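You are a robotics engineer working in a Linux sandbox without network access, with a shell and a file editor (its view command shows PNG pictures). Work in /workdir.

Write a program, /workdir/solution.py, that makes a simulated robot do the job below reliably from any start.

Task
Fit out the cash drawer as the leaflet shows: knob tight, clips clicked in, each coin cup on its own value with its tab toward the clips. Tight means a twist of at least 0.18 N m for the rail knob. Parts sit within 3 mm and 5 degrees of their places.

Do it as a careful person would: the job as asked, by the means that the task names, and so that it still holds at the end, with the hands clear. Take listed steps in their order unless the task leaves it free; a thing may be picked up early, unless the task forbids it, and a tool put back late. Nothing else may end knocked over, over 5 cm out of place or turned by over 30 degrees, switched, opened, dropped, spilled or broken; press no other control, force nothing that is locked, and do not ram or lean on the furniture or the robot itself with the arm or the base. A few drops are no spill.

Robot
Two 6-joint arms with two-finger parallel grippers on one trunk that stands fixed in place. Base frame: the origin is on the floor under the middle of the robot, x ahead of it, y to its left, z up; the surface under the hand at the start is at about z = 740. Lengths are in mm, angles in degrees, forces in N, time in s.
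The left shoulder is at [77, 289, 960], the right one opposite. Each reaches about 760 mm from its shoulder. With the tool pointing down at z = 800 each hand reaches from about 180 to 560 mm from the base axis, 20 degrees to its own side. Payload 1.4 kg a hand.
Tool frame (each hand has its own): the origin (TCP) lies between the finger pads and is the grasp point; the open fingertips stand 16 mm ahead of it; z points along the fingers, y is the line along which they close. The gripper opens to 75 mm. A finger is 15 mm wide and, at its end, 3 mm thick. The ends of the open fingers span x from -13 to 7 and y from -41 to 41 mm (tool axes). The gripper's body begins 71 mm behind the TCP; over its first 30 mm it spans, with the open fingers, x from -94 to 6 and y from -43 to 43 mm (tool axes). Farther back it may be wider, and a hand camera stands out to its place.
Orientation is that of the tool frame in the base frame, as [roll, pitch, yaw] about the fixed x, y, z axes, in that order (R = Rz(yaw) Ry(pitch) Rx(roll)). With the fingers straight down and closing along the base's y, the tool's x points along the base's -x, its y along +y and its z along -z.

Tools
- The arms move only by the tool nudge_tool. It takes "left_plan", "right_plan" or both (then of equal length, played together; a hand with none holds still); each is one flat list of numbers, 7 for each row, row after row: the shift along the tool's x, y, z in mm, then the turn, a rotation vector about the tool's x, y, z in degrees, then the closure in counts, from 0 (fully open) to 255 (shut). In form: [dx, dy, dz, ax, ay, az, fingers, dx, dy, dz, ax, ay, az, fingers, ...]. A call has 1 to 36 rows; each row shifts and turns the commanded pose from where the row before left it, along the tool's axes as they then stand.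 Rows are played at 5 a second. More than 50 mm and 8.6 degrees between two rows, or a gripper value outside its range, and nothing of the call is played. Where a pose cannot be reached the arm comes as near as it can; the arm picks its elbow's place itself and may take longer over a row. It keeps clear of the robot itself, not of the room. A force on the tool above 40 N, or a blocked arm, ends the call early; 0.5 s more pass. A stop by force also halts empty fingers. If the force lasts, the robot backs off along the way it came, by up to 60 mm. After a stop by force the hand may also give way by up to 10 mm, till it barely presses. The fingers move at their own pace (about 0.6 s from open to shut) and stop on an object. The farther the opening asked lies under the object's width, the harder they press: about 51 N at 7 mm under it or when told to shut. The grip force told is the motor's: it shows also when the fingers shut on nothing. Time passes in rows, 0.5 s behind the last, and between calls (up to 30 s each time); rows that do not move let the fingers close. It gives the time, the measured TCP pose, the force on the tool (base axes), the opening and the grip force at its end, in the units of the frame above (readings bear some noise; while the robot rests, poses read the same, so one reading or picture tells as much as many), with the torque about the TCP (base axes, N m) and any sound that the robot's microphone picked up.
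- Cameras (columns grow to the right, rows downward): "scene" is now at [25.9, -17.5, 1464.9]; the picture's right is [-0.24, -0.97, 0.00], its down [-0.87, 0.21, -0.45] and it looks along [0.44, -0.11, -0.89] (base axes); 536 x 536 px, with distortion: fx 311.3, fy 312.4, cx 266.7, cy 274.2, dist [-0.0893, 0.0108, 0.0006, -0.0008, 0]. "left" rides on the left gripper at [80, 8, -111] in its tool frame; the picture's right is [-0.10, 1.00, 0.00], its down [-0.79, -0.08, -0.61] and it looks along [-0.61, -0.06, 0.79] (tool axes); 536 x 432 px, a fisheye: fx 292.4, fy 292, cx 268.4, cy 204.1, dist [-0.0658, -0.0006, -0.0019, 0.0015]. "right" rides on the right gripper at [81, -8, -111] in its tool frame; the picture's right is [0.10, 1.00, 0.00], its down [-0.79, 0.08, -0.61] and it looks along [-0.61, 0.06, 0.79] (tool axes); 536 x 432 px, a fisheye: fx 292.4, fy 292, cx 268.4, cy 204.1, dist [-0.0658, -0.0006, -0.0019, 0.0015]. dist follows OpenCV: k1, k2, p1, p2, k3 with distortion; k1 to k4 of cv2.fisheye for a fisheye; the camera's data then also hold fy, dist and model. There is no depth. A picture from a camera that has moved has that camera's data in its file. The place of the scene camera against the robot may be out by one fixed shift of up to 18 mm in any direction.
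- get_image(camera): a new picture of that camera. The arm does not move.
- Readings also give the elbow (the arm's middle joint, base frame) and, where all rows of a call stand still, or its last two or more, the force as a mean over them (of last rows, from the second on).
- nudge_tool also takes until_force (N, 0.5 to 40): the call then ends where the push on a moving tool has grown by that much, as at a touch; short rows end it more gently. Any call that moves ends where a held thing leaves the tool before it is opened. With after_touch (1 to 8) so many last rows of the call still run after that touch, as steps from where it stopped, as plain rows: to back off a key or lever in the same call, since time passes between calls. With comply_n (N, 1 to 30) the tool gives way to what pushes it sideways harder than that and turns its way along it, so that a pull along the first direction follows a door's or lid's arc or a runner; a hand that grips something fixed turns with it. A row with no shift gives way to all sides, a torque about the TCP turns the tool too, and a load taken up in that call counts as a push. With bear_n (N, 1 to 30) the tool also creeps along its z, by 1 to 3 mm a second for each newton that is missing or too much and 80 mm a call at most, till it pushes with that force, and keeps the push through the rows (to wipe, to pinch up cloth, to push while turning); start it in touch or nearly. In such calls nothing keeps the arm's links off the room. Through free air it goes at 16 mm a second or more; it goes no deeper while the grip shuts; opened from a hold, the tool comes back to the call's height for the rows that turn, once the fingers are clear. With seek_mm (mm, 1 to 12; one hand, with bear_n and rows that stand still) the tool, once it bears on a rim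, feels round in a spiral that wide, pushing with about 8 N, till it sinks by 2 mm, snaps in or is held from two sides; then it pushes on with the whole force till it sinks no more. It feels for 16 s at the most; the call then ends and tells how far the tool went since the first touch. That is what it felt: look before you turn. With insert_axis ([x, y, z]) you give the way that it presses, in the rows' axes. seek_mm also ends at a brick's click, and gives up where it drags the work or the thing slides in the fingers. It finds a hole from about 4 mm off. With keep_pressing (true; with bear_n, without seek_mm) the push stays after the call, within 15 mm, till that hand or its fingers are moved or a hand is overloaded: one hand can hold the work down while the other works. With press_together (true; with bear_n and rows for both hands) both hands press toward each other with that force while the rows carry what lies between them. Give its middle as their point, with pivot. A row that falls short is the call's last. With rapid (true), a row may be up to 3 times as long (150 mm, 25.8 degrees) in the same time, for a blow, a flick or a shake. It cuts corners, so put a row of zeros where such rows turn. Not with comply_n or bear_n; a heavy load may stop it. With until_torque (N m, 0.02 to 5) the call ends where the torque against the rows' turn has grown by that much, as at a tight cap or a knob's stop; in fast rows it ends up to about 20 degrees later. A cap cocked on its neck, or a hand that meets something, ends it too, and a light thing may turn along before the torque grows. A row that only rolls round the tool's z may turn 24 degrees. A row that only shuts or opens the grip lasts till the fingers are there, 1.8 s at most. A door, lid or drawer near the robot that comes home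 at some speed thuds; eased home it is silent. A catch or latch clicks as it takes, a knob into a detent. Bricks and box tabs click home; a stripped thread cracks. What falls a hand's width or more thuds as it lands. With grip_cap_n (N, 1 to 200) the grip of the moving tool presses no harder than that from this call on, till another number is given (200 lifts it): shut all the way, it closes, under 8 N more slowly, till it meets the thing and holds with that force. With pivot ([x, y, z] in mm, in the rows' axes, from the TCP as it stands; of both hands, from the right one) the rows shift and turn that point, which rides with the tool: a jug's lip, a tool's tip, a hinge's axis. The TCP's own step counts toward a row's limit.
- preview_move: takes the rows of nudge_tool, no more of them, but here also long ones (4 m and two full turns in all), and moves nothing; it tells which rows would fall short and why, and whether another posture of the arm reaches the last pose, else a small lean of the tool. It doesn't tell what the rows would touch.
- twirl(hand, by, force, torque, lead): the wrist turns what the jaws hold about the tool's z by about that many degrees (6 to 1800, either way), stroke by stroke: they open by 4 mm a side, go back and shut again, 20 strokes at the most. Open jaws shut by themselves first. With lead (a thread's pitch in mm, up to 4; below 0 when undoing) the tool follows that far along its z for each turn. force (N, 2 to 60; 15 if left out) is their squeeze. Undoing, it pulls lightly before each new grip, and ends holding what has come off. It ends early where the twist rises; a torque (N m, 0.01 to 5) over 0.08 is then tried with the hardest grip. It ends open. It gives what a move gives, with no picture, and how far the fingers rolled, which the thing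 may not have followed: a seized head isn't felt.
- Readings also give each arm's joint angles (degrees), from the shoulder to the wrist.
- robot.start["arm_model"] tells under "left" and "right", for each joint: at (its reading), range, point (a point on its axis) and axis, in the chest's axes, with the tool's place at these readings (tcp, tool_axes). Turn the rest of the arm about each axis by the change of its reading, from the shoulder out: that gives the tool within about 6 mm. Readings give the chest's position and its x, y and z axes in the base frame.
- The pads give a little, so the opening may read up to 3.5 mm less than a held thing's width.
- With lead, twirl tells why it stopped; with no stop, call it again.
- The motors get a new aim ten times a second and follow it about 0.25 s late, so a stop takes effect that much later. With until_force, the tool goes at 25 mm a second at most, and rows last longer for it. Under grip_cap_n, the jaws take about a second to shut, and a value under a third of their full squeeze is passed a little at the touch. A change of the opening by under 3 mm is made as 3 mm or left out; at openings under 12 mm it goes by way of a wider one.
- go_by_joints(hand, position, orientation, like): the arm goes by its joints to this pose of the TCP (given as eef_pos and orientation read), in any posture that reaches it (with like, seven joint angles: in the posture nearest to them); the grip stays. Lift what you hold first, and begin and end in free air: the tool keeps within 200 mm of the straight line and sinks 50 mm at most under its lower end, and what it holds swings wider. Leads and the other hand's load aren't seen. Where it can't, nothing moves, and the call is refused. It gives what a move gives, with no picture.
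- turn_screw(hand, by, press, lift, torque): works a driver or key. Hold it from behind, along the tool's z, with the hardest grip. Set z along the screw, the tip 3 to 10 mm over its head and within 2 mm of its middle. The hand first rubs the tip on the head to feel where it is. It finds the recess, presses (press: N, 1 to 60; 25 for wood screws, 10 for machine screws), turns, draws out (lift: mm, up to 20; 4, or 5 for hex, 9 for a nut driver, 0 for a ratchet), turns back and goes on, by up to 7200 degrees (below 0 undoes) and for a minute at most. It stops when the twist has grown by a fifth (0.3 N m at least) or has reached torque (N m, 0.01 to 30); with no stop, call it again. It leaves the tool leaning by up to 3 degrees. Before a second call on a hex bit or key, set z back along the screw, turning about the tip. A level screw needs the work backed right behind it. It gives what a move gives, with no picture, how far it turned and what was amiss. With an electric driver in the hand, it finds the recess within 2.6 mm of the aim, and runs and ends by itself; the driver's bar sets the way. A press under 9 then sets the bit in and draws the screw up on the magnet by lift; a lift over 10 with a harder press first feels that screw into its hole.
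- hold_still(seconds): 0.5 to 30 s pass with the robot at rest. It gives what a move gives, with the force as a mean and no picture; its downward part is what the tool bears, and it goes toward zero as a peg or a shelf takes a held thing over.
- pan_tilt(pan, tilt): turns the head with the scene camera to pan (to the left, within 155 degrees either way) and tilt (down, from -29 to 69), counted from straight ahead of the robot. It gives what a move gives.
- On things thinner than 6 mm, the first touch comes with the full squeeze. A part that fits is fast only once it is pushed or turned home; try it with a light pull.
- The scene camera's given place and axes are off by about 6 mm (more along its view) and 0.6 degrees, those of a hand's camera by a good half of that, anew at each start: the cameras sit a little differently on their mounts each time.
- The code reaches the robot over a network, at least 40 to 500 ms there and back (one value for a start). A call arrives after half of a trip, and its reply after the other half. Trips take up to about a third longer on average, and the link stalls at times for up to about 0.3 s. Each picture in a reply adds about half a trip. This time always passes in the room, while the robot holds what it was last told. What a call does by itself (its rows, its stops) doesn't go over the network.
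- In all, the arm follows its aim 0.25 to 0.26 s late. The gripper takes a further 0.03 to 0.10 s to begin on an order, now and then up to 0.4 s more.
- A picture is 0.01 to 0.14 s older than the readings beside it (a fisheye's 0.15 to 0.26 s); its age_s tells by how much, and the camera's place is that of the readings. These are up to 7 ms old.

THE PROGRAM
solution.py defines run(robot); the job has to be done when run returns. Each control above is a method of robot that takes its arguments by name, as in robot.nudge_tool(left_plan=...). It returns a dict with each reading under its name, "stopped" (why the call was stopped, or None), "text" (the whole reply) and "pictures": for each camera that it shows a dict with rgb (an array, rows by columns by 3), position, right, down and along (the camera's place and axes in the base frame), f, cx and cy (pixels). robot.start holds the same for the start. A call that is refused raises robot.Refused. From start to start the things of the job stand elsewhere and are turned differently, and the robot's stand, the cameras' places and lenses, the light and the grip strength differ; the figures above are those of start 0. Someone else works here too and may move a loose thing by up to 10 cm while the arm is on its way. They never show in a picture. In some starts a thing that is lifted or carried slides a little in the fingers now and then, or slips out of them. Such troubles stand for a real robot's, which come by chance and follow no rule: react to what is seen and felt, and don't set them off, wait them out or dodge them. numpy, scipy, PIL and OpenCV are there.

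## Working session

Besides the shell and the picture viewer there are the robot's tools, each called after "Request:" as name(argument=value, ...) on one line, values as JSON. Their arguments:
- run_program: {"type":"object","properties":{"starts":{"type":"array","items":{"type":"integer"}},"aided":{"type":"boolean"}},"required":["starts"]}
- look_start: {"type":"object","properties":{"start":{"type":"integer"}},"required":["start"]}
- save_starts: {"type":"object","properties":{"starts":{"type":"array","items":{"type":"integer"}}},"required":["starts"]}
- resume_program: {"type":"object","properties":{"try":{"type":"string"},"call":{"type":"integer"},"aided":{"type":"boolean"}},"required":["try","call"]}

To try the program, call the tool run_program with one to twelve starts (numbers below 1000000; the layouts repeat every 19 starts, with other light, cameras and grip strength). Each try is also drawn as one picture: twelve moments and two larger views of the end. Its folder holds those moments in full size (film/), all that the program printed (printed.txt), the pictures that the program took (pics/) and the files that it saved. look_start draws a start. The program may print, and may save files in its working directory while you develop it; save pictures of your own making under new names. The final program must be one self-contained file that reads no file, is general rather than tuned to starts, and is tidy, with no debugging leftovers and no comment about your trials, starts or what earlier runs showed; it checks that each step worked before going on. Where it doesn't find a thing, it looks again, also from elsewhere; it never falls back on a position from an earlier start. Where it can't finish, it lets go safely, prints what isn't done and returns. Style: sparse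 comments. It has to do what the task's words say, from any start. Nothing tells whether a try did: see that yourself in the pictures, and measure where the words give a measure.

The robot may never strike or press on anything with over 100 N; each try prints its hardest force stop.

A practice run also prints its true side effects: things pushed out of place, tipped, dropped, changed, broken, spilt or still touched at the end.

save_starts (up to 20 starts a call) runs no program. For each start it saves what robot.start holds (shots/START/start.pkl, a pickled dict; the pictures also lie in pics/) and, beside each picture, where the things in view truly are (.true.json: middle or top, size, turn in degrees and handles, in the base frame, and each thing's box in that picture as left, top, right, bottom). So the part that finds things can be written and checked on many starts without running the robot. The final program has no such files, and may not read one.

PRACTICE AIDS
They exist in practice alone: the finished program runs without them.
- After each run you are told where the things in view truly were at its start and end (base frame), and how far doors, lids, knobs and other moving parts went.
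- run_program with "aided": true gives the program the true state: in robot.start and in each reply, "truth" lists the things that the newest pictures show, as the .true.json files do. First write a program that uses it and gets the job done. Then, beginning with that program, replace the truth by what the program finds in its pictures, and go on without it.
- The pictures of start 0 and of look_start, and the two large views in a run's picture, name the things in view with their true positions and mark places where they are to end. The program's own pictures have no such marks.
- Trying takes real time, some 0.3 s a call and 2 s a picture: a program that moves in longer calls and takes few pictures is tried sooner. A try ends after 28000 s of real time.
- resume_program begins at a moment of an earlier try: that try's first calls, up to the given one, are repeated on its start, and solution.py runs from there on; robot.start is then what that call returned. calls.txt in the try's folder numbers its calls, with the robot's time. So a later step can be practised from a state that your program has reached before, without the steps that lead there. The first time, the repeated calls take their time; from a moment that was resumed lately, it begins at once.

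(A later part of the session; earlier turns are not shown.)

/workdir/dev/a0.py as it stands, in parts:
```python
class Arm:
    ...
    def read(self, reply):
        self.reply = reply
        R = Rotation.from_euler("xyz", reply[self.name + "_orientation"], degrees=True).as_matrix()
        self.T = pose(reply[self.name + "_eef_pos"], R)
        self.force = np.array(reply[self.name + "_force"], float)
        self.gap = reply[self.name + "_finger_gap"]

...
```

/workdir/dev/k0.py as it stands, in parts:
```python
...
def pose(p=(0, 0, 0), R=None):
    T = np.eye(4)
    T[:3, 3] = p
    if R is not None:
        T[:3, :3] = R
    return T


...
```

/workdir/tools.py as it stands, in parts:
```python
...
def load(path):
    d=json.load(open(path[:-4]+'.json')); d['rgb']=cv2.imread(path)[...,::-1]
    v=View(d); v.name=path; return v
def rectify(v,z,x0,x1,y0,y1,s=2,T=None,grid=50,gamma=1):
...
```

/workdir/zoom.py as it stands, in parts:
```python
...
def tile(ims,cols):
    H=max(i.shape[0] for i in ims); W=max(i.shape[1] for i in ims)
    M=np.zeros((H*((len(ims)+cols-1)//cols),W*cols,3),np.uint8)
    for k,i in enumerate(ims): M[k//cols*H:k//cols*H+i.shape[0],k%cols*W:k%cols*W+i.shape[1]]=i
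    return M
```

```bash
cd /workdir && cat dev/glyph.py dev/a0.py dev/e3.py lib.py tools.py par.py ba.py mont.py zoom.py
```

```text
# Outlines of the printed values, in hundredths of a figure's height; a second loop is a counter.
GLYPHS = {
    "0": [[30, 100, 16, 94, 7, 80, 4, 62, 4, 37, 8, 19, 15, 7, 28, 0, 44, 0, 56, 5, 66, 20, 70, 37, 70, 63, 66, 82, 57, 95, 45, 100],
          [41, 85, 47, 80, 51, 66, 51, 34, 48, 21, 41, 15, 32, 15, 26, 22, 22, 35, 22, 65, 26, 79, 32, 85]],
    "1": [[33, 99, 10, 83, 10, 72, 33, 82, 33, 16, 9, 16, 9, 1, 73, 1, 73, 16, 52, 16, 52, 99]],
    "2": [[21, 97, 10, 88, 6, 73, 23, 72, 30, 82, 39, 84, 48, 79, 49, 69, 45, 61, 12, 30, 4, 15, 4, 1, 71, 1, 71, 17, 28, 17,
           34, 26, 62, 52, 69, 65, 69, 80, 60, 95, 48, 100, 31, 100]],
    "5": [[68, 99, 11, 99, 7, 45, 22, 45, 30, 50, 41, 51, 50, 45, 54, 35, 52, 22, 43, 15, 32, 15, 22, 25, 4, 25, 8, 13, 19, 3,
           30, 0, 43, 0, 58, 5, 69, 18, 73, 33, 69, 50, 59, 61, 48, 65, 37, 65, 25, 60, 27, 84, 68, 84]],
    "c": [[32, 77, 18, 71, 9, 59, 5, 46, 5, 29, 11, 13, 20, 4, 32, 0, 47, 0, 62, 6, 70, 15, 72, 26, 55, 27, 47, 15, 37, 14,
           29, 20, 25, 36, 27, 53, 33, 62, 44, 63, 54, 52, 72, 53, 66, 69, 55, 76, 46, 77]],
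    ".": [[9, 1, 29, 1, 29, 21, 9, 21]],
}
LABELS = (("5", "10", "20", "50"), ("1c", "2c", "5c", "10c"), ("20c", "50c", "1.00", "2.00"))


def write(model, text, x, y, z, height, paint, advance=77.0):
    widths = [advance / 2 if c == "." else advance for c in text]
    left = -sum(widths) / 2
    for c, width in zip(text, widths):
        for loop in GLYPHS[c]:
            uv = (np.reshape(loop, (-1, 2)) + (left, -50)) * height / 100
            model.outline([(x + v, y - u, z) for u, v in uv], Z, paint)
        left += width


class Arm:
    def __init__(self, robot, name):
        self.robot, self.name = robot, name
        self.side = 1 if name == "left" else -1
        self.closure = 0
        self.read(robot.start)
        self.aim = self.T.copy()

    def read(self, reply):
        self.reply = reply
        R = Rotation.from_euler("xyz", reply[self.name + "_orientation"], degrees=True).as_matrix()
        self.T = pose(reply[self.name + "_eef_pos"], R)
        self.force = np.array(reply[self.name + "_force"], float)
        self.gap = reply[self.name + "_finger_gap"]

    def play(self, poses, closures=None, **options):
        rows, last = [], self.aim
        for i, T in enumerate(poses):
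            step = inv(last) @ T
            if closures is not None:
                self.closure = closures[i]
            rows += [*step[:3, 3], *rotvec(step[:3, :3]), self.closure]
            last = T
        reply = self.robot.nudge_tool(**{self.name + "_plan": [float(v) for v in rows]}, **options)
        self.read(reply)
        self.aim = self.T.copy() if reply["stopped"] else last
        return reply

    def line(self, T, mm=45.0, **options):
        d, a = gap_between(self.aim, T)
        n = max(1, math.ceil(d / mm), math.ceil(a / 8))
        return self.play([blend(self.aim, T, (i + 1) / n) for i in range(n)], **options)

    def swing(self, T):
        q0, q1 = inverse(self.side, self.aim), inverse(self.side, T)
        n = 1
        while True:
            path = [self.aim] + [forward(self.side, q0 + (q1 - q0) * (i + 1) / n) for i in range(n)]
            steps = np.array([gap_between(a, b) for a, b in zip(path, path[1:])])
            if (steps.max(0) < (48, 8.4)).all():
                break
            n += 1
        for i in range(1, len(path), 36):
            r = self.play(path[i:i + 36])
        return r

    def look(self):
        return View(self.robot.get_image(camera=self.name)["pictures"][self.name])

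    def say(self, tag=''):
        e = inv(self.aim) @ self.T
        print(tag, self.name, self.T[:3, 3].round(1), 'err', (self.T[:3,3]-self.aim[:3,3]).round(1), rotvec(self.T[:3,:3]@self.aim[:3,:3].T).round(1), 'F', self.force, 'gap', self.gap, self.reply['stopped'], 't', self.reply['time_s'])


def run(robot):
    L=Arm(robot,'left'); R=Arm(robot,'right')
    for A in (L,R):
        A.swing(pose([300,A.side*520,930],hand_down(A.side*30)))
    robot.pan_tilt(pan=0,tilt=60)
    truth=robot.get_image(camera='scene')['truth']
    truth=truth['things'] if isinstance(truth,dict) else truth
    for A in (L,R):
        A.swing(pose([390,A.side*520,870],hand_down(A.side*50,0)))
        for g in (0,100,200):
            A.closure=g; A.line(A.aim); A.look(); A.say('fingers')
        A.closure=0
        A.swing(pose([400,A.side*420,930],hand_down(A.side*20)))
    for t in truth:
        if t['tilt']>5 or t['name']=='rail knob':
            print(t)
            c=np.array(t['centre']); A=L if c[1]>-50 else R
            az=heading(c-[60,300*A.side,0])
            for yaw in (az-80,az,az+80):
                best=None
                for pit in (0,10,20,30,40):
                    for lean in (0,10,20,30):
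                        Rm=rz(az)@ry(-lean)@rz(-az)@hand_down(yaw,pit)
                        p=c-Rm@np.array([25,0,60.]); p[2]=max(p[2],835)
                        T=pose(p,Rm)
                        if best is None and slack(A.side,T)>2: best=T
                if best is not None:
                    A.swing(best); A.look()
            A.line(shifted(A.aim,[-20,0,20]))
for _f in ['dev/k0.py','dev/k1.py','dev/v0.py','tools.py']: exec(compile(open(_f).read(),_f,'exec'))
import json,glob,pickle,sys,os
np.set_printoptions(precision=2,suppress=True,linewidth=170)
def load(path):
    d=json.load(open(path[:-4]+'.json')); d['rgb']=cv2.imread(path)[...,::-1]
    v=View(d); v.name=path; return v
def rectify(v,z,x0,x1,y0,y1,s=2,T=None,grid=50,gamma=1):
    xs=np.arange(x1,x0,-1/s); ys=np.arange(y1,y0,-1/s)
    P=np.stack(np.meshgrid(xs,ys,indexing='ij')+(np.full((len(xs),len(ys)),z),),-1)
    if T is not None: P=apply(T,P)
    uv=v.project(P).astype(np.float32)
    im=cv2.remap(v.rgb[...,::-1].copy(),uv[...,0],uv[...,1],cv2.INTER_CUBIC)
    im=(255*(im/255.)**gamma).astype(np.uint8)
    if grid:
        for x in range(int(np.ceil(x0/grid))*grid,int(x1)+1,grid):
            r=int((x1-x)*s); cv2.putText(im,str(x),(0,r),0,.4,(0,255,255),1)
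            for y in range(int(np.ceil(y0/grid))*grid,int(y1)+1,grid):
                c=int((y1-y)*s); cv2.circle(im,(c,r),1,(0,0,255),-1); cv2.putText(im,str(y),(c-10,10),0,.4,(0,255,255),1)
    return im
from zoom import tile
def draw(v,bodies,others=(),s=2,gamma=.7,crop=None,spacing=4,fit=None):
    im=cv2.resize(v.rgb[...,::-1],None,fx=s,fy=s,interpolation=cv2.INTER_CUBIC); im=(255*(im/255.)**gamma).astype(np.uint8)
    if bodies:
        e=Edges(v,bodies,list(others),spacing,0,6000)
        off,st=e.find(2.5) if e.count else (np.zeros((0,3)),np.zeros((0,3)))
        like=(st*np.exp(-off**2/1.3)).max(1) if e.count else []
        for u,l in zip(e.uv,like):
            c=(0,255,0) if l>.4 else (0,0,255)
            p=np.round((u+.5)*s-.5).astype(int); im[p[1]:p[1]+1+(s>2),p[0]:p[0]+1+(s>2)]=c
    if crop is not None:
        x0,y0,x1,y1=[int(max(0,c)*s) for c in crop]; im=im[y0:y1,x0:x1]
    if v.fisheye: im=im[::-1,::-1]
    im=im.copy(); cv2.putText(im,getattr(v,'name','').split('/')[-1][:-4],(3,12),0,.45,(0,255,255),1)
    return im
def around(v,P,r):
    u=v.project(np.array(P,float)); return (u[0]-r,u[1]-r,u[0]+r,u[1]+r)
def tool_of(st,side): return pose(st[side+'_eef_pos'],Rotation.from_euler('xyz',st[side+'_orientation'],degrees=True).as_matrix())
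P0=dict(xb=138,hw=158,wall=4,floor=3,H=42,fx0=-140,fx1=-134,fH=46,fhw=158,m0=-30,m1=-26,m2=-21,mH=42,l0=97,l1=102,slot=2.5,pitch=77,
 ribx=-82,ribt=1,ribH=11,pegx=118,pegy=145,pegr=2.5,pegH=50,studr=3,studH=64,
 matx=167,matx0=-167,maty=435,maty0=-435,
 rpitch=77,rsq=4.5,rhole=3,rpeg=145,rch=3.5,
 bx0=125,bx1=158,by0=205,by1=381,bH=42,
 dbx=45,dbl=6,dby0=2.5,dby1=8,dbH=10,
 cl=24,cw=7,cH=8,cg=0.5,cgx0=-140.5,cgx1=138.5,sl=12,d0=-149,d1=-21,dy0=225,dy1=265,dy2=305,dH=39,dt=2,r0=-150,r1=150,ry=410,rw=14,rz=18,rc=0,dbc=-85)
def circle(x,y,z,r,n=12): return [(x+r*math.cos(a),y+r*math.sin(a),z) for a in np.arange(n)*2*np.pi/n]
def square(x,y,z,r): return [(x-r,y-r,z),(x+r,y-r,z),(x+r,y+r,z),(x-r,y+r,z)]
def station(P):
    g=type('g',(),P); m=Model(); iw=g.hw-g.wall
    m.box(-200,420,-700,700,-40,-14,'table',False)
    m.box(g.matx0,g.matx,g.maty0,g.maty,-1.0,0,'mat'); m.box(g.matx0,g.matx,g.maty0,g.maty,-14,-1.0,'table',False)
    m.box(g.fx1,g.xb,-g.hw,g.hw,0,g.floor,'drawer')
    m.box(g.fx0,g.fx1,-g.fhw,g.fhw,0,g.fH,'front')
    m.box(g.m0,g.m1,-iw,iw,g.floor,g.mH,'drawer'); m.box(g.l1,g.xb,-iw,iw,g.floor,g.H,'drawer')
    m.box(g.ribx-g.ribt,g.ribx+g.ribt,-iw,iw,g.floor,g.ribH,'drawer')
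    for s in (1,-1):
        m.box(g.fx1,g.xb,s*iw,s*g.hw,g.floor,g.H,'drawer')
        for y0,y1 in ((g.slot,g.pitch-g.slot),(g.pitch+g.slot,iw)):
            m.box(g.m1,g.m2,s*y0,s*y1,g.floor,g.mH,'drawer'); m.box(g.l0,g.l1,s*y0,s*y1,g.floor,g.H,'drawer')
        m.rod((g.pegx,s*g.pegy,g.H),(g.pegx,s*g.pegy,g.pegH),g.pegr,'steel')
        y=g.hw+g.cg
        m.box(-g.sl,g.sl,s*y,s*(y+g.cw),0,g.cH,'wood')
        for x,d in ((g.cgx0,-1),(g.cgx1,1)):
            m.box(x,x+d*g.cw,s*(y+g.cw),s*(y+g.cw-g.cl),0,g.cH,'wood'); m.box(x,x+d*(g.cw-g.cl),s*y,s*(y+g.cw),0,g.cH,'wood')
    m.box(g.cgx0-g.cw,g.cgx0,-g.sl,g.sl,0,g.cH,'wood')
    for k in (-1,0,1):
        m.box(g.fx1,g.m0,k*g.ribp-g.ribt,k*g.ribp+g.ribt,g.floor,g.ribH,'drawer')
    m.rod((g.pegx,0,g.H),(g.pegx,0,g.studH),g.studr,'steel')
    m.box(g.bx0,g.bx1,g.by0,g.by1,0,g.bH,'wood')
    for y in (g.dy0,g.dy1,g.dy2):
        m.box(g.d0,g.d1,y-g.dt,y+g.dt,0,g.dH,'divider')
        for sx in (1,-1):
            for sy in (1,-1): m.box(g.dbc+sx*g.dbx-g.dbl,g.dbc+sx*g.dbx+g.dbl,y+sy*g.dby0,y+sy*g.dby1,0,g.dbH,'wood')
    m.box(g.r0,g.r1,g.ry-g.rw,g.ry+g.rw,g.rz-10,g.rz,'steel')
    for k in (-1.5,-.5,.5,1.5): m.outline(square(g.rc+k*g.rpitch,g.ry,g.rz,g.rsq),Z,'hole')
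    for x,r in ((-g.rpeg,g.rhole),(g.rpeg,g.rhole),(0,g.rch)): m.outline(circle(g.rc+x,g.ry,g.rz,r),Z,'hole')
    if 'TEXT' in globals(): TEXT(m,g)
    return m.done()
def hand(gap,side=1):
    m=Model()
    for s in (1,-1):
        def sec(z,x0,x1,y0,y1): return [(x0,s*(gap/2+y0),z),(x1,s*(gap/2+y0),z),(x1,s*(gap/2+y1),z),(x0,s*(gap/2+y1),z)]
        m.loft(sec(16,-8,7,0,2.5),sec(-10,-33,6,0,7),'hand'); m.loft(sec(-10,-33,6,0,7),sec(-50,-66,6,0,23),'hand'); m.loft(sec(-50,-66,6,0,23),sec(-75,-90,6,0,24),'hand')
    m.box(-94,7,-46,46,-105,-64,'hand'); m.box(-80,-10,-32,32,-170,-100,'hand')
    return m.done()
exec(open('dev/glyph.py').read())
PT=dict(tx0=2,tx1=-50.3,tx2=-101,tp=74.6,ty=0,h0=18.2,h1=18.2,h2=15.2,h3=12.8,adv=77,ribp=75)
def TEXT(m,g):
    for row,x in zip(LABELS,(g.tx0,g.tx1,g.tx2)):
        for k,t in enumerate(row):
            h=g.h0 if row is LABELS[0] else {2:g.h1,3:g.h2,4:g.h3}[len(t)]
            write(m,t,x,g.ty+(1.5-k)*g.tp,g.floor,h,'print',g.adv)
def adjust(build,P,views,free,iters=4,reach=3,sigma=1.5,verbose=True):
    """views: list of dict(view, T (body pose), others, pivot, root). joint least squares on poses and parameters"""
    P=dict(P); start=dict(P)
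    for it in range(iters):
        m=build(P); ms=[build({**P,k:P[k]+0.05}) for k in free]; n=len(free)
        A=np.eye(n)/sigma**2*0.3; b=np.zeros(n); keep=[]
        for V in views:
            v=V['view']; T=V['T']; e=Edges(v,[(m,T)],V['others'],4,4,2500)
            if e.count<10: continue
            piv=V.get('pivot',v.T[:3,3]); root=V.get('root',spread(5,2))
            mo=np.einsum('nij,ni->nj',e.motion(piv),e.normal); Jp=mo@root
            base=m.along(e.line,e.t)
            Jq=np.stack([(((mm.along(e.line,e.t)-base)/0.05)@T[:3,:3].T*mo[:,:3]).sum(1) for mm in ms],1) if n else np.zeros((e.count,0))
            off,st=e.find(reach); keep.append((V,e,Jp,Jq,off,st,piv,root))
        dq=np.zeros(n); dz=[np.zeros(k[2].shape[1]) for k in keep]
        for width in np.geomspace(reach/2,0.8,5):
            A=np.eye(n)/sigma**2; b=np.zeros(n); st_=[]; sup=[]
            for (V,e,Jp,Jq,off,st,piv,root),z in zip(keep,dz):
                miss=off-(Jp@z+Jq@dq)[:,None]; like=st*np.exp(-miss**2/2/width**2); r=off[np.arange(len(off)),like.argmax(1)]; w=like.max(1)*e.weight
                V['support']=w.sum()/e.weight.sum(); sup.append(V['support'])
                Hi=np.linalg.inv(Jp.T*w@Jp+np.eye(len(z))); B=Jq.T*w@Jp; gp=Jp.T*w@r
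                A+=Jq.T*w@Jq-B@Hi@B.T; b+=Jq.T*w@r-B@Hi@gp; st_.append((Hi,B,gp))
            dq=np.linalg.solve(A,b) if n else dq; dz=[Hi@(gp-B.T@dq) for Hi,B,gp in st_]
        for k,d in zip(free,dq): P[k]+=d
        for kk,z in zip(keep,dz): kk[0]['T']=twist(kk[7]@z,kk[6])@kk[0]['T']
    if verbose and n:
        sd=np.sqrt(np.diag(np.linalg.inv(A)))
        print('support %.3f'%np.mean(sup),' '.join('%s=%.2f(%.2f)'%(k,P[k],s) for k,s in zip(free,sd)))
    return P
import sys,cv2,numpy as np
# mont.py out cols scale files...   (hand pictures are turned upright)
out=sys.argv[1]; cols=int(sys.argv[2]); s=float(sys.argv[3]); ims=[]
for f in sys.argv[4:]:
    im=cv2.imread(f)
    if f.endswith('left.png') or f.endswith('right.png'): im=im[::-1,::-1].copy()
    im=cv2.resize(im,None,fx=s,fy=s,interpolation=cv2.INTER_CUBIC if s>1 else cv2.INTER_AREA)
    cv2.putText(im,f.split('/')[-1][:-4],(4,14),0,0.5,(0,255,255),1); ims.append(im)
H=max(i.shape[0] for i in ims); W=max(i.shape[1] for i in ims)
M=np.zeros((H*((len(ims)+cols-1)//cols),W*cols,3),np.uint8)
for k,i in enumerate(ims): M[k//cols*H:k//cols*H+i.shape[0],k%cols*W:k%cols*W+i.shape[1]]=i
cv2.imwrite(out,M)
import sys,cv2,numpy as np
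def zoom(f,x0,y0,x1,y1,s,gamma=0.6,tick=20,flip=True):
    im=cv2.imread(f); H,W=im.shape[:2]
    im=cv2.resize(im[y0:y1,x0:x1],None,fx=s,fy=s,interpolation=cv2.INTER_CUBIC)
    im=(255*(im/255.)**gamma).astype(np.uint8)
    if flip: im=im[::-1,::-1].copy()
    h,w=im.shape[:2]
    for x in range(-(-x0//tick)*tick,x1,tick):
        c=int((x-x0+.5)*s); c=w-1-c if flip else c
        cv2.putText(im,str(x),(c-12,10),0,.36,(0,255,255),1)
        for y in range(-(-y0//tick)*tick,y1,tick):
            r=int((y-y0+.5)*s); r=h-1-r if flip else r
            cv2.circle(im,(c,r),1,(0,0,255),-1); cv2.putText(im,str(y),(0,r+4),0,.36,(0,255,255),1)
    return im
def tile(ims,cols):
    H=max(i.shape[0] for i in ims); W=max(i.shape[1] for i in ims)
    M=np.zeros((H*((len(ims)+cols-1)//cols),W*cols,3),np.uint8)
    for k,i in enumerate(ims): M[k//cols*H:k//cols*H+i.shape[0],k%cols*W:k%cols*W+i.shape[1]]=i
    return M
```

View /workdir/runs/006_start10/pics/005_scene.png

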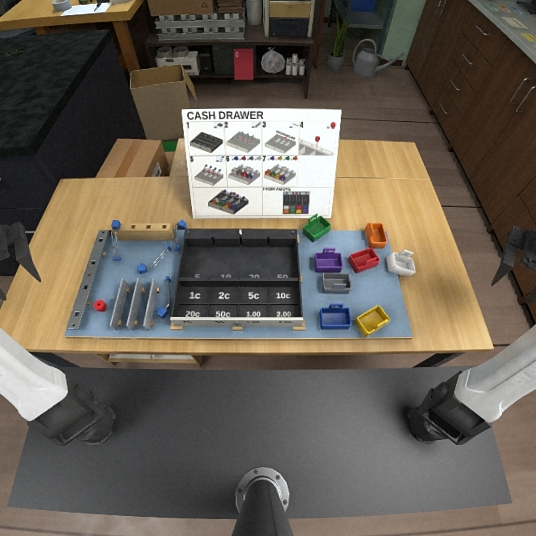

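```bash
cd /workdir && P=runs/006_start10/pics && python mont.py v/a.png 3 1 $P/026_right.png $P/028_right.png $P/031_right.png $P/034_left.png $P/037_left.png $P/039_left.png $P/043_left.png $P/045_left.png $P/048_left.png $P/052_left.png $P/054_left.png $P/057_left.png; cat runs/006_start10/printed.txt | cut -c1-400; python - <<'E'
import pickle
print(pickle.load(open('/workdir/P4.pkl','rb')))
E
```

```text
fingers left [389.9 518.6 870.8] err [-0.1 -1.4  0.8] [ 0.2 -0.3 -0. ] F [-5.6 -3.8 -0.6] gap 75.0 None t 7.8
fingers left [390.2 518.6 870.2] err [ 0.2 -1.4  0.2] [ 0.2 -0.2 -0.1] F [-4.7 -2.6  0.5] gap 45.9 None t 9.4
fingers left [389.3 518.4 869.7] err [-0.7 -1.6 -0.3] [ 0.2 -0.1  0. ] F [ 4.5  2.2 -0.7] gap 16.0 None t 11.0
fingers right [ 391.5 -522.1  873.1] err [ 1.5 -2.1  3.1] [0.  0.1 0.3] F [-3.2  3.5  0.3] gap 75.0 None t 15.3
fingers right [ 391.9 -521.9  872.8] err [ 1.9 -1.9  2.8] [0.1 0.2 0.1] F [-5.2  2.8 -0.3] gap 45.9 None t 16.8
fingers right [ 392.9 -522.1  873.2] err [ 2.9 -2.1  3.2] [-0.   0.   0.1] F [-3.3  2.9  0.7] gap 16.0 None t 18.4
{'name': 'coin cup', 'centre': [461.0, -381.0, 778.0], 'size': [71.0, 47.0, 52.0], 'yaw': -95.0, 'tilt': 21, 'foot_top_z': [740.0, 815.0]}
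{'name': 'rail knob', 'centre': [335.0, 405.0, 767.0], 'size': [26.0, 26.0, 26.0], 'yaw': -90.0, 'tilt': 0, 'foot_top_z': [754.0, 780.0]}
{'name': 'note clip', 'centre': [564.0, 239.0, 760.0], 'size': [22.0, 94.0, 64.0], 'yaw': -74.0, 'tilt': 71, 'foot_top_z': [723.0, 797.0]}
{'name': 'note clip', 'centre': [479.0, 294.0, 764.0], 'size': [22.0, 94.0, 64.0], 'yaw': 135.0, 'tilt': 91, 'foot_top_z': [752.0, 776.0]}
{'xb': np.float64(131.853018837069), 'hw': np.float64(153.75015531956774), 'wall': np.float64(3.6172435408391643), 'floor': np.float64(4.291829812730276), 'H': np.float64(43.334649481339014), 'fx0': np.float64(-135.5541985121648), 'fx1': np.float64(-127.95080181919582), 'fH': np.float64(45.098140428664365), 'fhw': np.float64(153.3479686197793), 'm0': np.float64(-27.744988126234595), 'm1': np.float64(-25.07354273228976), 'm2': np.float64(-18.99838045221913), 'mH': np.float64(37.268129539569074), 'l0': np.float64(98.1850557257641), 'l1': np.float64(104.2154492868227), 'slot': np.float64(2.7044050217367057), 'pitch': np.float64(75.02000609684033), 'ribx': np.float64(-77.88905788952754), 'ribt': np.float64(1.0370932640379245), 'ribH': np.float64(11.115093483436139), 'pegx': np.float64(114.55339309852617), 'pegy': np.float64(141.01158175254687), 'pegr': np.float64(2.291361563724973), 'pegH': np.float64(51.823096326088816), 'studr': 3, 'studH': np.float64(63.10526334479373), 'matx': np.float64(162.67329840793892), 'matx0': np.float64(-162.49631118211522), 'maty': np.float64(414.8460077682926), 'maty0': np.float64(-427.6507804244426), 'rpitch': np.float64(74.96239778716114), 'rsq': np.float64(5.1970895872442915), 'rhole': np.float64(3.408425499329747), 'rpeg': np.float64(140.77799838068876), 'rch': np.float64(3.3906728791213405), 'bx0': np.float64(123.64727172950984), 'bx1':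 np.float64(145.3694585375889), 'by0': np.float64(196.48987011754014), 'by1': np.float64(359.98332870312004), 'bH': np.float64(35.09838656735196), 'dbx': np.float64(45.090644918596446), 'dbl': np.float64(5.729549709246231), 'dby0': 2.5, 'dby1': np.float64(8.767435267718627), 'dbH': np.float64(10.479368457969823), 'cl': np.float64(29.778794578384854), 'cw': np.float64(7.971284771840609), 'cH': np.float64(7.289672685173361), 'cg': np.float64(0.8752175885448235), 'cgx0': np.float64(-136.31608010252162), 'cgx1': np.float64(132.7440979055234), 'sl': np.float64(10.665600907793184), 'd0': -149, 'd1': -21, 'dy0': 215, 'dy1': 255, 'dy2': 295, 'dH': 39, 'dt': np.float64(1.8873541565721326), 'r0': np.float64(-149.44903693995266), 'r1': np.float64(149.5316544175315), 'ry': 400, 'rw': np.float64(13.893726923915967), 'rz': 18, 'rc': 0, 'dbc': np.float64(-84.5956013749716), 'tx0': np.float64(0.30697228032896184), 'tx1': np.float64(-52.16504137931593), 'tx2': np.float64(-103.26444829855909), 'tp': np.float64(74.98635316398966), 'ty': np.float64(-0.01823121888127255), 'h0': np.float64(18.36555075821277), 'h1': np.float64(18.541631058955325), 'h2': np.float64(15.417609938979874), 'h3': np.float64(13.143448635540155), 'adv': np.float64(78.31433673854562), 'ribp': np.float64(74.99380883612253)}
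```

View /workdir/v/a.png

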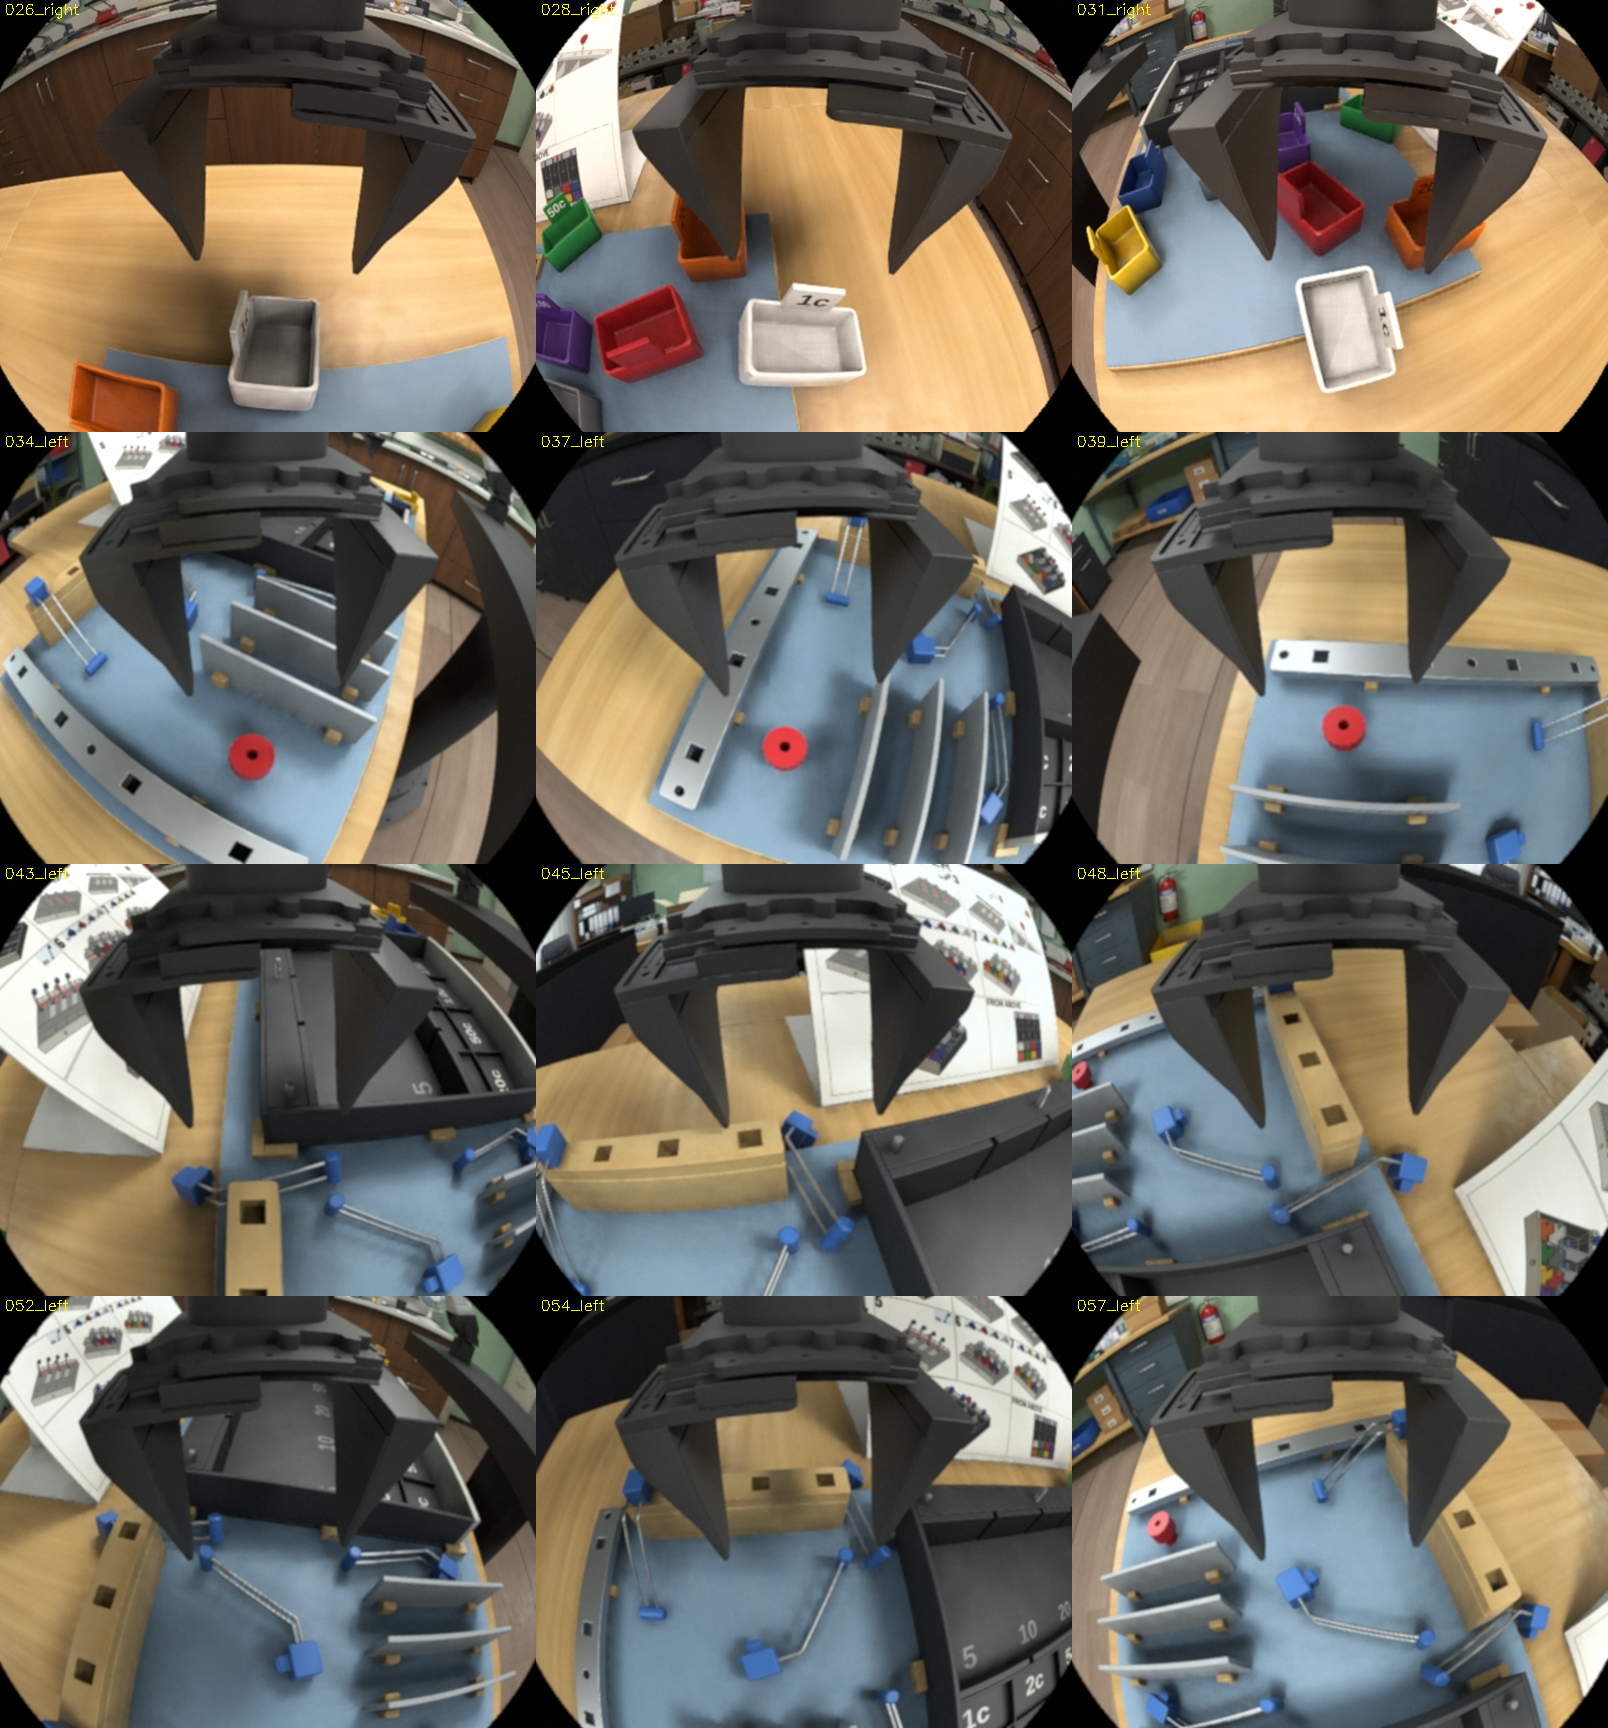

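```bash
cd /workdir && cat lay.py && python - <<'E'
import json,glob
import numpy as np
for k in range(19):
    seen={}
    things=[]
    for f in sorted(glob.glob(f'shots/{k}/pics/*.true.json')):
        d=json.load(open(f)); d=d['things'] if isinstance(d,dict) else d
        for t in d:
            key=(t['name'],tuple(t.get('centre',t.get('top',[0]))))
            if key not in seen: seen[key]=t
    rail=[t for t in seen.values() if 'rail'==t['name'].split()[-1]]
    o=np.array([rail[0]['centre'][0],rail[0]['centre'][1]-400,754]) if rail else np.zeros(3)
    print('==',k,o)
    for nm in ('note clip','rail knob','coin cup'):
        print('  ',nm,' '.join('(%d,%d,%d y%d t%d)'%(*(np.array(t['centre'])-o),t['yaw'],t['tilt']) for t in seen.values() if t['name']==nm))
    print('   other',sorted(set(t['name'] for t in seen.values())-{'note clip','rail knob','coin cup'}), [(t['name'],(np.array(t['centre'])-o).tolist(),t['yaw'],t['tilt']) for t in seen.values() if 'divid' in t['name'] and (t['tilt']>1 or abs(t['centre'][0]-o[0]+85)>2)])
E
```

```text
import json,pickle
for s in range(19):
    seen={}
    for c in ['scene','left','right']:
        d=json.load(open(f'shots/{s}/pics/000_{c}.true.json'))
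        for t in d['things']:
            seen[(t['name'],tuple(t['centre']))]=t
    st=pickle.load(open(f'shots/{s}/start.pkl','rb'))
    print('==',s,st['left_eef_pos'],st['right_eef_pos'],st['head pan, tilt'],st['chest position'])
    by={}
    for (n,c),t in sorted(seen.items()):
        by.setdefault(n,[]).append('(%d,%d,%d y%d%s)'%(*c,t['yaw'],' T%d'%t['tilt'] if t['tilt'] else ''))
    for n,v in by.items(): print('  ',n,' '.join(v))
== 0 [ 375. -140.  754.]
   note clip (100,344,33 y-90 t2) (99,300,33 y-90 t2) (100,256,33 y-90 t2)
   rail knob (-90,345,13 y-90 t0)
   coin cup (147,-439,24 y-105 t20) (-41,-482,9 y-179 t90) (52,-363,26 y66 t0) (-120,-235,26 y-90 t0) (-44,-263,26 y-17 t0) (149,-215,26 y-64 t0) (-120,-340,26 y-90 t0) (45,-264,26 y83 t0)
   other ['clip rail', 'note divider'] []
== 1 [ 325. -140.  754.]
   note clip (100,344,33 y-90 t2) (99,300,33 y-90 t2) (100,256,33 y-90 t2)
   rail knob (6,184,13 y-157 t0)
   coin cup (29,-326,26 y178 t0) (64,-446,22 y-13 t22) (120,-340,26 y-90 t0) (-120,-235,26 y-90 t0) (-118,-447,22 y71 t16) (159,-239,26 y-53 t0) (-120,-340,26 y-90 t0) (40,-235,26 y-90 t0)
   other ['clip rail', 'note divider'] []
== 2 [475.  10. 754.]
   note clip (100,344,33 y-90 t2) (99,300,33 y-90 t2) (100,256,33 y-90 t2)
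   rail knob (-57,182,13 y174 t0)
   coin cup (40,-340,26 y-90 t0) (-51,-221,26 y88 t0) (34,-210,26 y27 t0) (-120,-235,26 y-90 t0) (-33,-366,26 y-173 t0) (71,-443,23 y-31 t19) (-120,-340,26 y-90 t0) (147,-228,26 y88 t0)
   other ['clip rail', 'note divider'] []
== 3 [425. -40. 754.]
   note clip (100,344,33 y-90 t2) (99,300,33 y-90 t2) (100,256,33 y-90 t2)
   rail knob (-37,356,13 y-5 t0)
   coin cup (46,-384,26 y101 t0) (-40,-235,26 y-90 t0) (142,-345,26 y-11 t0) (-120,-235,26 y-90 t0) (-126,-447,21 y-178 t27) (122,-263,26 y-27 t0) (-120,-340,26 y-90 t0) (40,-235,26 y-90 t0)
   other ['clip rail', 'note divider'] []
== 4 [425. -40. 754.]
   note clip (100,344,33 y-90 t2) (99,300,33 y-90 t2) (179,44,5 y26 t90)
   rail knob (-90,345,13 y-90 t0)
   coin cup (-36,-446,22 y-116 t16) (-48,-213,26 y-104 t0) (161,-347,26 y118 t0) (-120,-235,26 y-90 t0) (11,-319,26 y14 t0) (141,-268,26 y-179 t0) (-120,-340,26 y-90 t0) (40,-235,26 y-90 t0)
   other ['clip rail', 'note divider'] []
== 5 [475.  10. 754.]
   note clip (178,100,4 y6 t74) (99,300,33 y-90 t2) (100,256,33 y-90 t2)
   rail knob (-68,340,13 y-29 t0)
   coin cup (40,-340,26 y-90 t0) (-53,-242,26 y75 t0) (183,-378,22 y4 t17) (88,-430,26 y-84 t0) (-40,-340,26 y-90 t0) (-14,-445,23 y-115 t16) (-114,-420,26 y79 t0) (83,-229,26 y-92 t0)
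   other ['clip rail', 'note divider'] []
== 6 [325. -40. 754.]
   note clip (100,344,33 y-90 t2) (99,300,33 y-90 t2) (100,256,33 y-90 t2)
   rail knob (-90,345,13 y-90 t0)
   coin cup (70,-347,26 y-157 t0) (-43,-274,26 y-130 t0) (107,-444,23 y-113 t17) (-120,-235,26 y-90 t0) (-26,-483,9 y174 t90) (154,-237,26 y-172 t0) (-109,-398,26 y-62 t0) (40,-235,26 y-90 t0)
   other ['clip rail', 'note divider'] []
== 7 [475. -40. 754.]
   note clip (100,344,33 y-90 t2) (99,300,33 y-90 t2) (100,256,33 y-90 t2)
   rail knob (-90,345,13 y-90 t0)
   coin cup (40,-340,26 y-90 t0) (-35,-263,26 y-4 t0) (-39,-446,22 y50 t16) (-120,-235,26 y-90 t0) (-81,-342,26 y-161 t0) (116,-267,26 y-73 t0) (138,-364,26 y-3 t0) (40,-235,26 y-90 t0)
   other ['clip rail', 'note divider'] []
== 8 [425. -90. 754.]
   note clip (100,344,33 y-90 t2) (99,300,33 y-90 t2) (34,205,10 y-50 t91)
   rail knob (9,308,13 y82 t0)
   coin cup (10,-442,23 y22 t21) (-40,-235,26 y-90 t0) (120,-340,26 y-90 t0) (-119,-214,26 y-52 t0) (-40,-340,26 y-90 t0) (50,-237,26 y-135 t0) (-125,-393,26 y126 t0) (179,-416,23 y-7 t18)
   other ['clip rail', 'note divider'] []
== 9 [ 425. -140.  754.]
   note clip (100,344,33 y-90 t2) (99,300,33 y-90 t2) (100,256,33 y-90 t2)
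   rail knob (-130,356,13 y-22 t0)
   coin cup (155,-223,26 y-53 t0) (-83,-441,24 y85 t21) (142,-374,26 y-143 t0) (-120,-235,26 y-90 t0) (-54,-315,26 y-92 t0) (30,-447,22 y-52 t15) (-120,-340,26 y-90 t0) (-5,-210,26 y118 t0)
   other ['clip rail', 'note divider'] []
== 10 [425.  60. 754.]
   note clip (100,344,33 y-90 t2) (139,179,6 y-74 t71) (54,234,10 y135 t91)
   rail knob (-90,345,13 y-90 t0)
   coin cup (36,-441,24 y-95 t21) (-23,-249,26 y89 t0) (48,-334,26 y111 t0) (-120,-235,26 y-90 t0) (133,-384,26 y1 t0) (155,-215,26 y-52 t0) (-127,-326,26 y119 t0) (40,-235,26 y-90 t0)
   other ['clip rail', 'note divider'] []
== 11 [425.  10. 754.]
   note clip (100,344,33 y-90 t2) (99,300,33 y-90 t2) (100,256,33 y-90 t2)
   rail knob (20,328,13 y87 t0)
   coin cup (40,-340,26 y-90 t0) (125,-408,26 y-134 t0) (36,-445,23 y-82 t18) (-120,-235,26 y-90 t0) (-40,-340,26 y-90 t0) (133,-227,26 y158 t0) (-116,-381,26 y108 t0) (-10,-232,26 y66 t0)
   other ['clip rail', 'note divider'] []
== 12 [375.  60. 754.]
   note clip (100,344,33 y-90 t2) (99,300,33 y-90 t2) (100,256,33 y-90 t2)
   rail knob (218,145,-1 y-42 t180)
   coin cup (151,-431,26 y-32 t0) (-86,-224,26 y-44 t0) (139,-334,26 y58 t0) (-120,-330,26 y24 t0) (24,-384,26 y51 t0) (128,-202,26 y24 t0) (-115,-445,23 y30 t18) (40,-235,26 y-90 t0)
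   other ['clip rail', 'note divider'] []
== 13 [375. -90. 754.]
   note clip (100,344,33 y-90 t2) (99,300,33 y-90 t2) (100,256,33 y-90 t2)
   rail knob (9,327,13 y-161 t0)
   coin cup (151,-420,26 y173 t0) (-40,-235,26 y-90 t0) (49,-446,22 y129 t16) (-77,-430,26 y34 t0) (-23,-340,26 y-150 t0) (161,-253,26 y169 t0) (-118,-235,26 y128 t0) (74,-299,26 y-104 t0)
   other ['clip rail', 'note divider'] []
== 14 [425.  10. 754.]
   note clip (100,344,33 y-90 t2) (99,300,33 y-90 t2) (175,212,5 y3 t78)
   rail knob (23,315,13 y-2 t0)
   coin cup (40,-340,26 y-90 t0) (10,-236,26 y44 t0) (133,-331,26 y-146 t0) (-118,-251,26 y66 t0) (81,-427,26 y-77 t0) (120,-235,26 y-90 t0) (-116,-446,22 y-10 t23) (-49,-351,26 y155 t0)
   other ['clip rail', 'note divider'] []
== 15 [425.  10. 754.]
   note clip (100,344,33 y-90 t2) (96,305,10 y94 t91) (100,256,33 y-90 t2)
   rail knob (-30,352,13 y-14 t0)
   coin cup (-136,-332,26 y82 t0) (-26,-209,26 y90 t0) (126,-416,26 y127 t0) (-120,-235,26 y-90 t0) (116,-309,26 y67 t0) (-81,-428,26 y-81 t0) (5,-443,23 y-80 t19) (120,-211,26 y-24 t0)
   other ['clip rail', 'note divider'] []
== 16 [325. -40. 754.]
   note clip (100,344,33 y-90 t2) (99,300,33 y-90 t2) (100,256,33 y-90 t2)
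   rail knob (9,294,13 y-46 t0)
   coin cup (40,-340,26 y-90 t0) (-25,-203,26 y156 t0) (151,-361,26 y-36 t0) (-120,-235,26 y-90 t0) (-90,-328,26 y63 t0) (182,-211,22 y49 t16) (-46,-449,20 y-4 t23) (83,-218,26 y-7 t0)
   other ['clip rail', 'note divider'] []
== 17 [325. -40. 754.]
   note clip (100,344,33 y-90 t2) (99,300,33 y-90 t2) (100,256,33 y-90 t2)
   rail knob (-31,349,13 y135 t0)
   coin cup (40,-340,26 y-90 t0) (-40,-235,26 y-90 t0) (147,-361,26 y54 t0) (-52,-445,23 y-144 t17) (-40,-340,26 y-90 t0) (152,-234,26 y-148 t0) (-120,-340,26 y-90 t0) (40,-235,26 y-90 t0)
   other ['clip rail', 'note divider'] []
== 18 [375. -40. 754.]
   note clip (100,344,33 y-90 t2) (99,300,33 y-90 t2) (100,256,33 y-90 t2)
   rail knob (-64,350,13 y169 t0)
   coin cup (133,-443,23 y-50 t17) (-43,-245,26 y6 t0) (52,-330,26 y136 t0) (-120,-235,26 y-90 t0) (-43,-443,23 y-123 t17) (161,-245,26 y-104 t0) (-120,-340,26 y-90 t0) (81,-207,26 y177 t0)
   other ['clip rail', 'note divider'] []
```

```bash
cd /workdir && cat > t.py <<'E'
exec(open('lib.py').read())
R=[(375,260),(325,260),(475,410),(425,360),(425,360),(475,410),(325,360),(475,360),(425,310),(425,260),(425,460),(425,410),(375,460),(375,310),(425,410),(425,410),(325,360),(325,360),(375,360)]
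ims=[]
for k in range(19):
    v=load(f'shots/{k}/pics/000_scene.png')
    T=pose([R[k][0],R[k][1]-400,754])
    im=rectify(v,15,-190,260,20,450,0.9,T,grid=0,gamma=.8); cv2.putText(im,str(k),(5,20),0,.7,(0,255,255),2); ims.append(im)
cv2.imwrite('v/a.png',tile(ims,5))
E
python t.py; cat shots/10/pics/000_scene.true.json | head -c 1500
```

```text
{"time_s": 0.0, "things": [{"name": "note divider", "centre": [340.0, 275.0, 774.0], "size": [4.0, 128.0, 39.0], "yaw": -90.0, "tilt": 0, "foot_top_z": [754.0, 793.0], "box": [156, 280, 174, 332]}, {"name": "note divider", "centre": [340.0, 315.0, 774.0], "size": [4.0, 128.0, 39.0], "yaw": -90.0, "tilt": 0, "foot_top_z": [754.0, 793.0], "box": [140, 281, 159, 331]}, {"name": "note divider", "centre": [340.0, 355.0, 774.0], "size": [4.0, 128.0, 39.0], "yaw": -90.0, "tilt": 0, "foot_top_z": [754.0, 793.0], "box": [123, 277, 144, 330]}, {"name": "clip rail", "centre": [425.0, 460.0, 767.0], "size": [300.0, 28.0, 10.0], "yaw": 0.0, "tilt": 0, "foot_top_z": [762.0, 772.0], "box": [82, 257, 120, 326]}, {"name": "coin cup", "centre": [461.0, -381.0, 778.0], "size": [71.0, 47.0, 52.0], "yaw": -95.0, "tilt": 21, "foot_top_z": [740.0, 815.0], "box": [403, 269, 433, 297]}, {"name": "coin cup", "centre": [402.0, -189.0, 780.0], "size": [71.0, 47.0, 52.0], "yaw": 89.0, "tilt": 0, "foot_top_z": [754.0, 806.0], "box": [335, 287, 366, 309]}, {"name": "coin cup", "centre": [473.0, -274.0, 780.0], "size": [71.0, 47.0, 52.0], "yaw": 111.0, "tilt": 0, "foot_top_z": [754.0, 806.0], "box": [364, 264, 396, 289]}, {"name": "coin cup", "centre": [305.0, -175.0, 780.0], "size": [71.0, 47.0, 52.0], "yaw": -90.0, "tilt": 0, "foot_top_z": [754.0, 806.0], "box": [331, 318, 364, 346]}, {"name": "coin cup", "centre": [558.0, -324.0, 780.0], "size": [71.0, 47.0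, 52.0], "yaw": 1.0, "tilt": 0, "foot_top_z": [7
```

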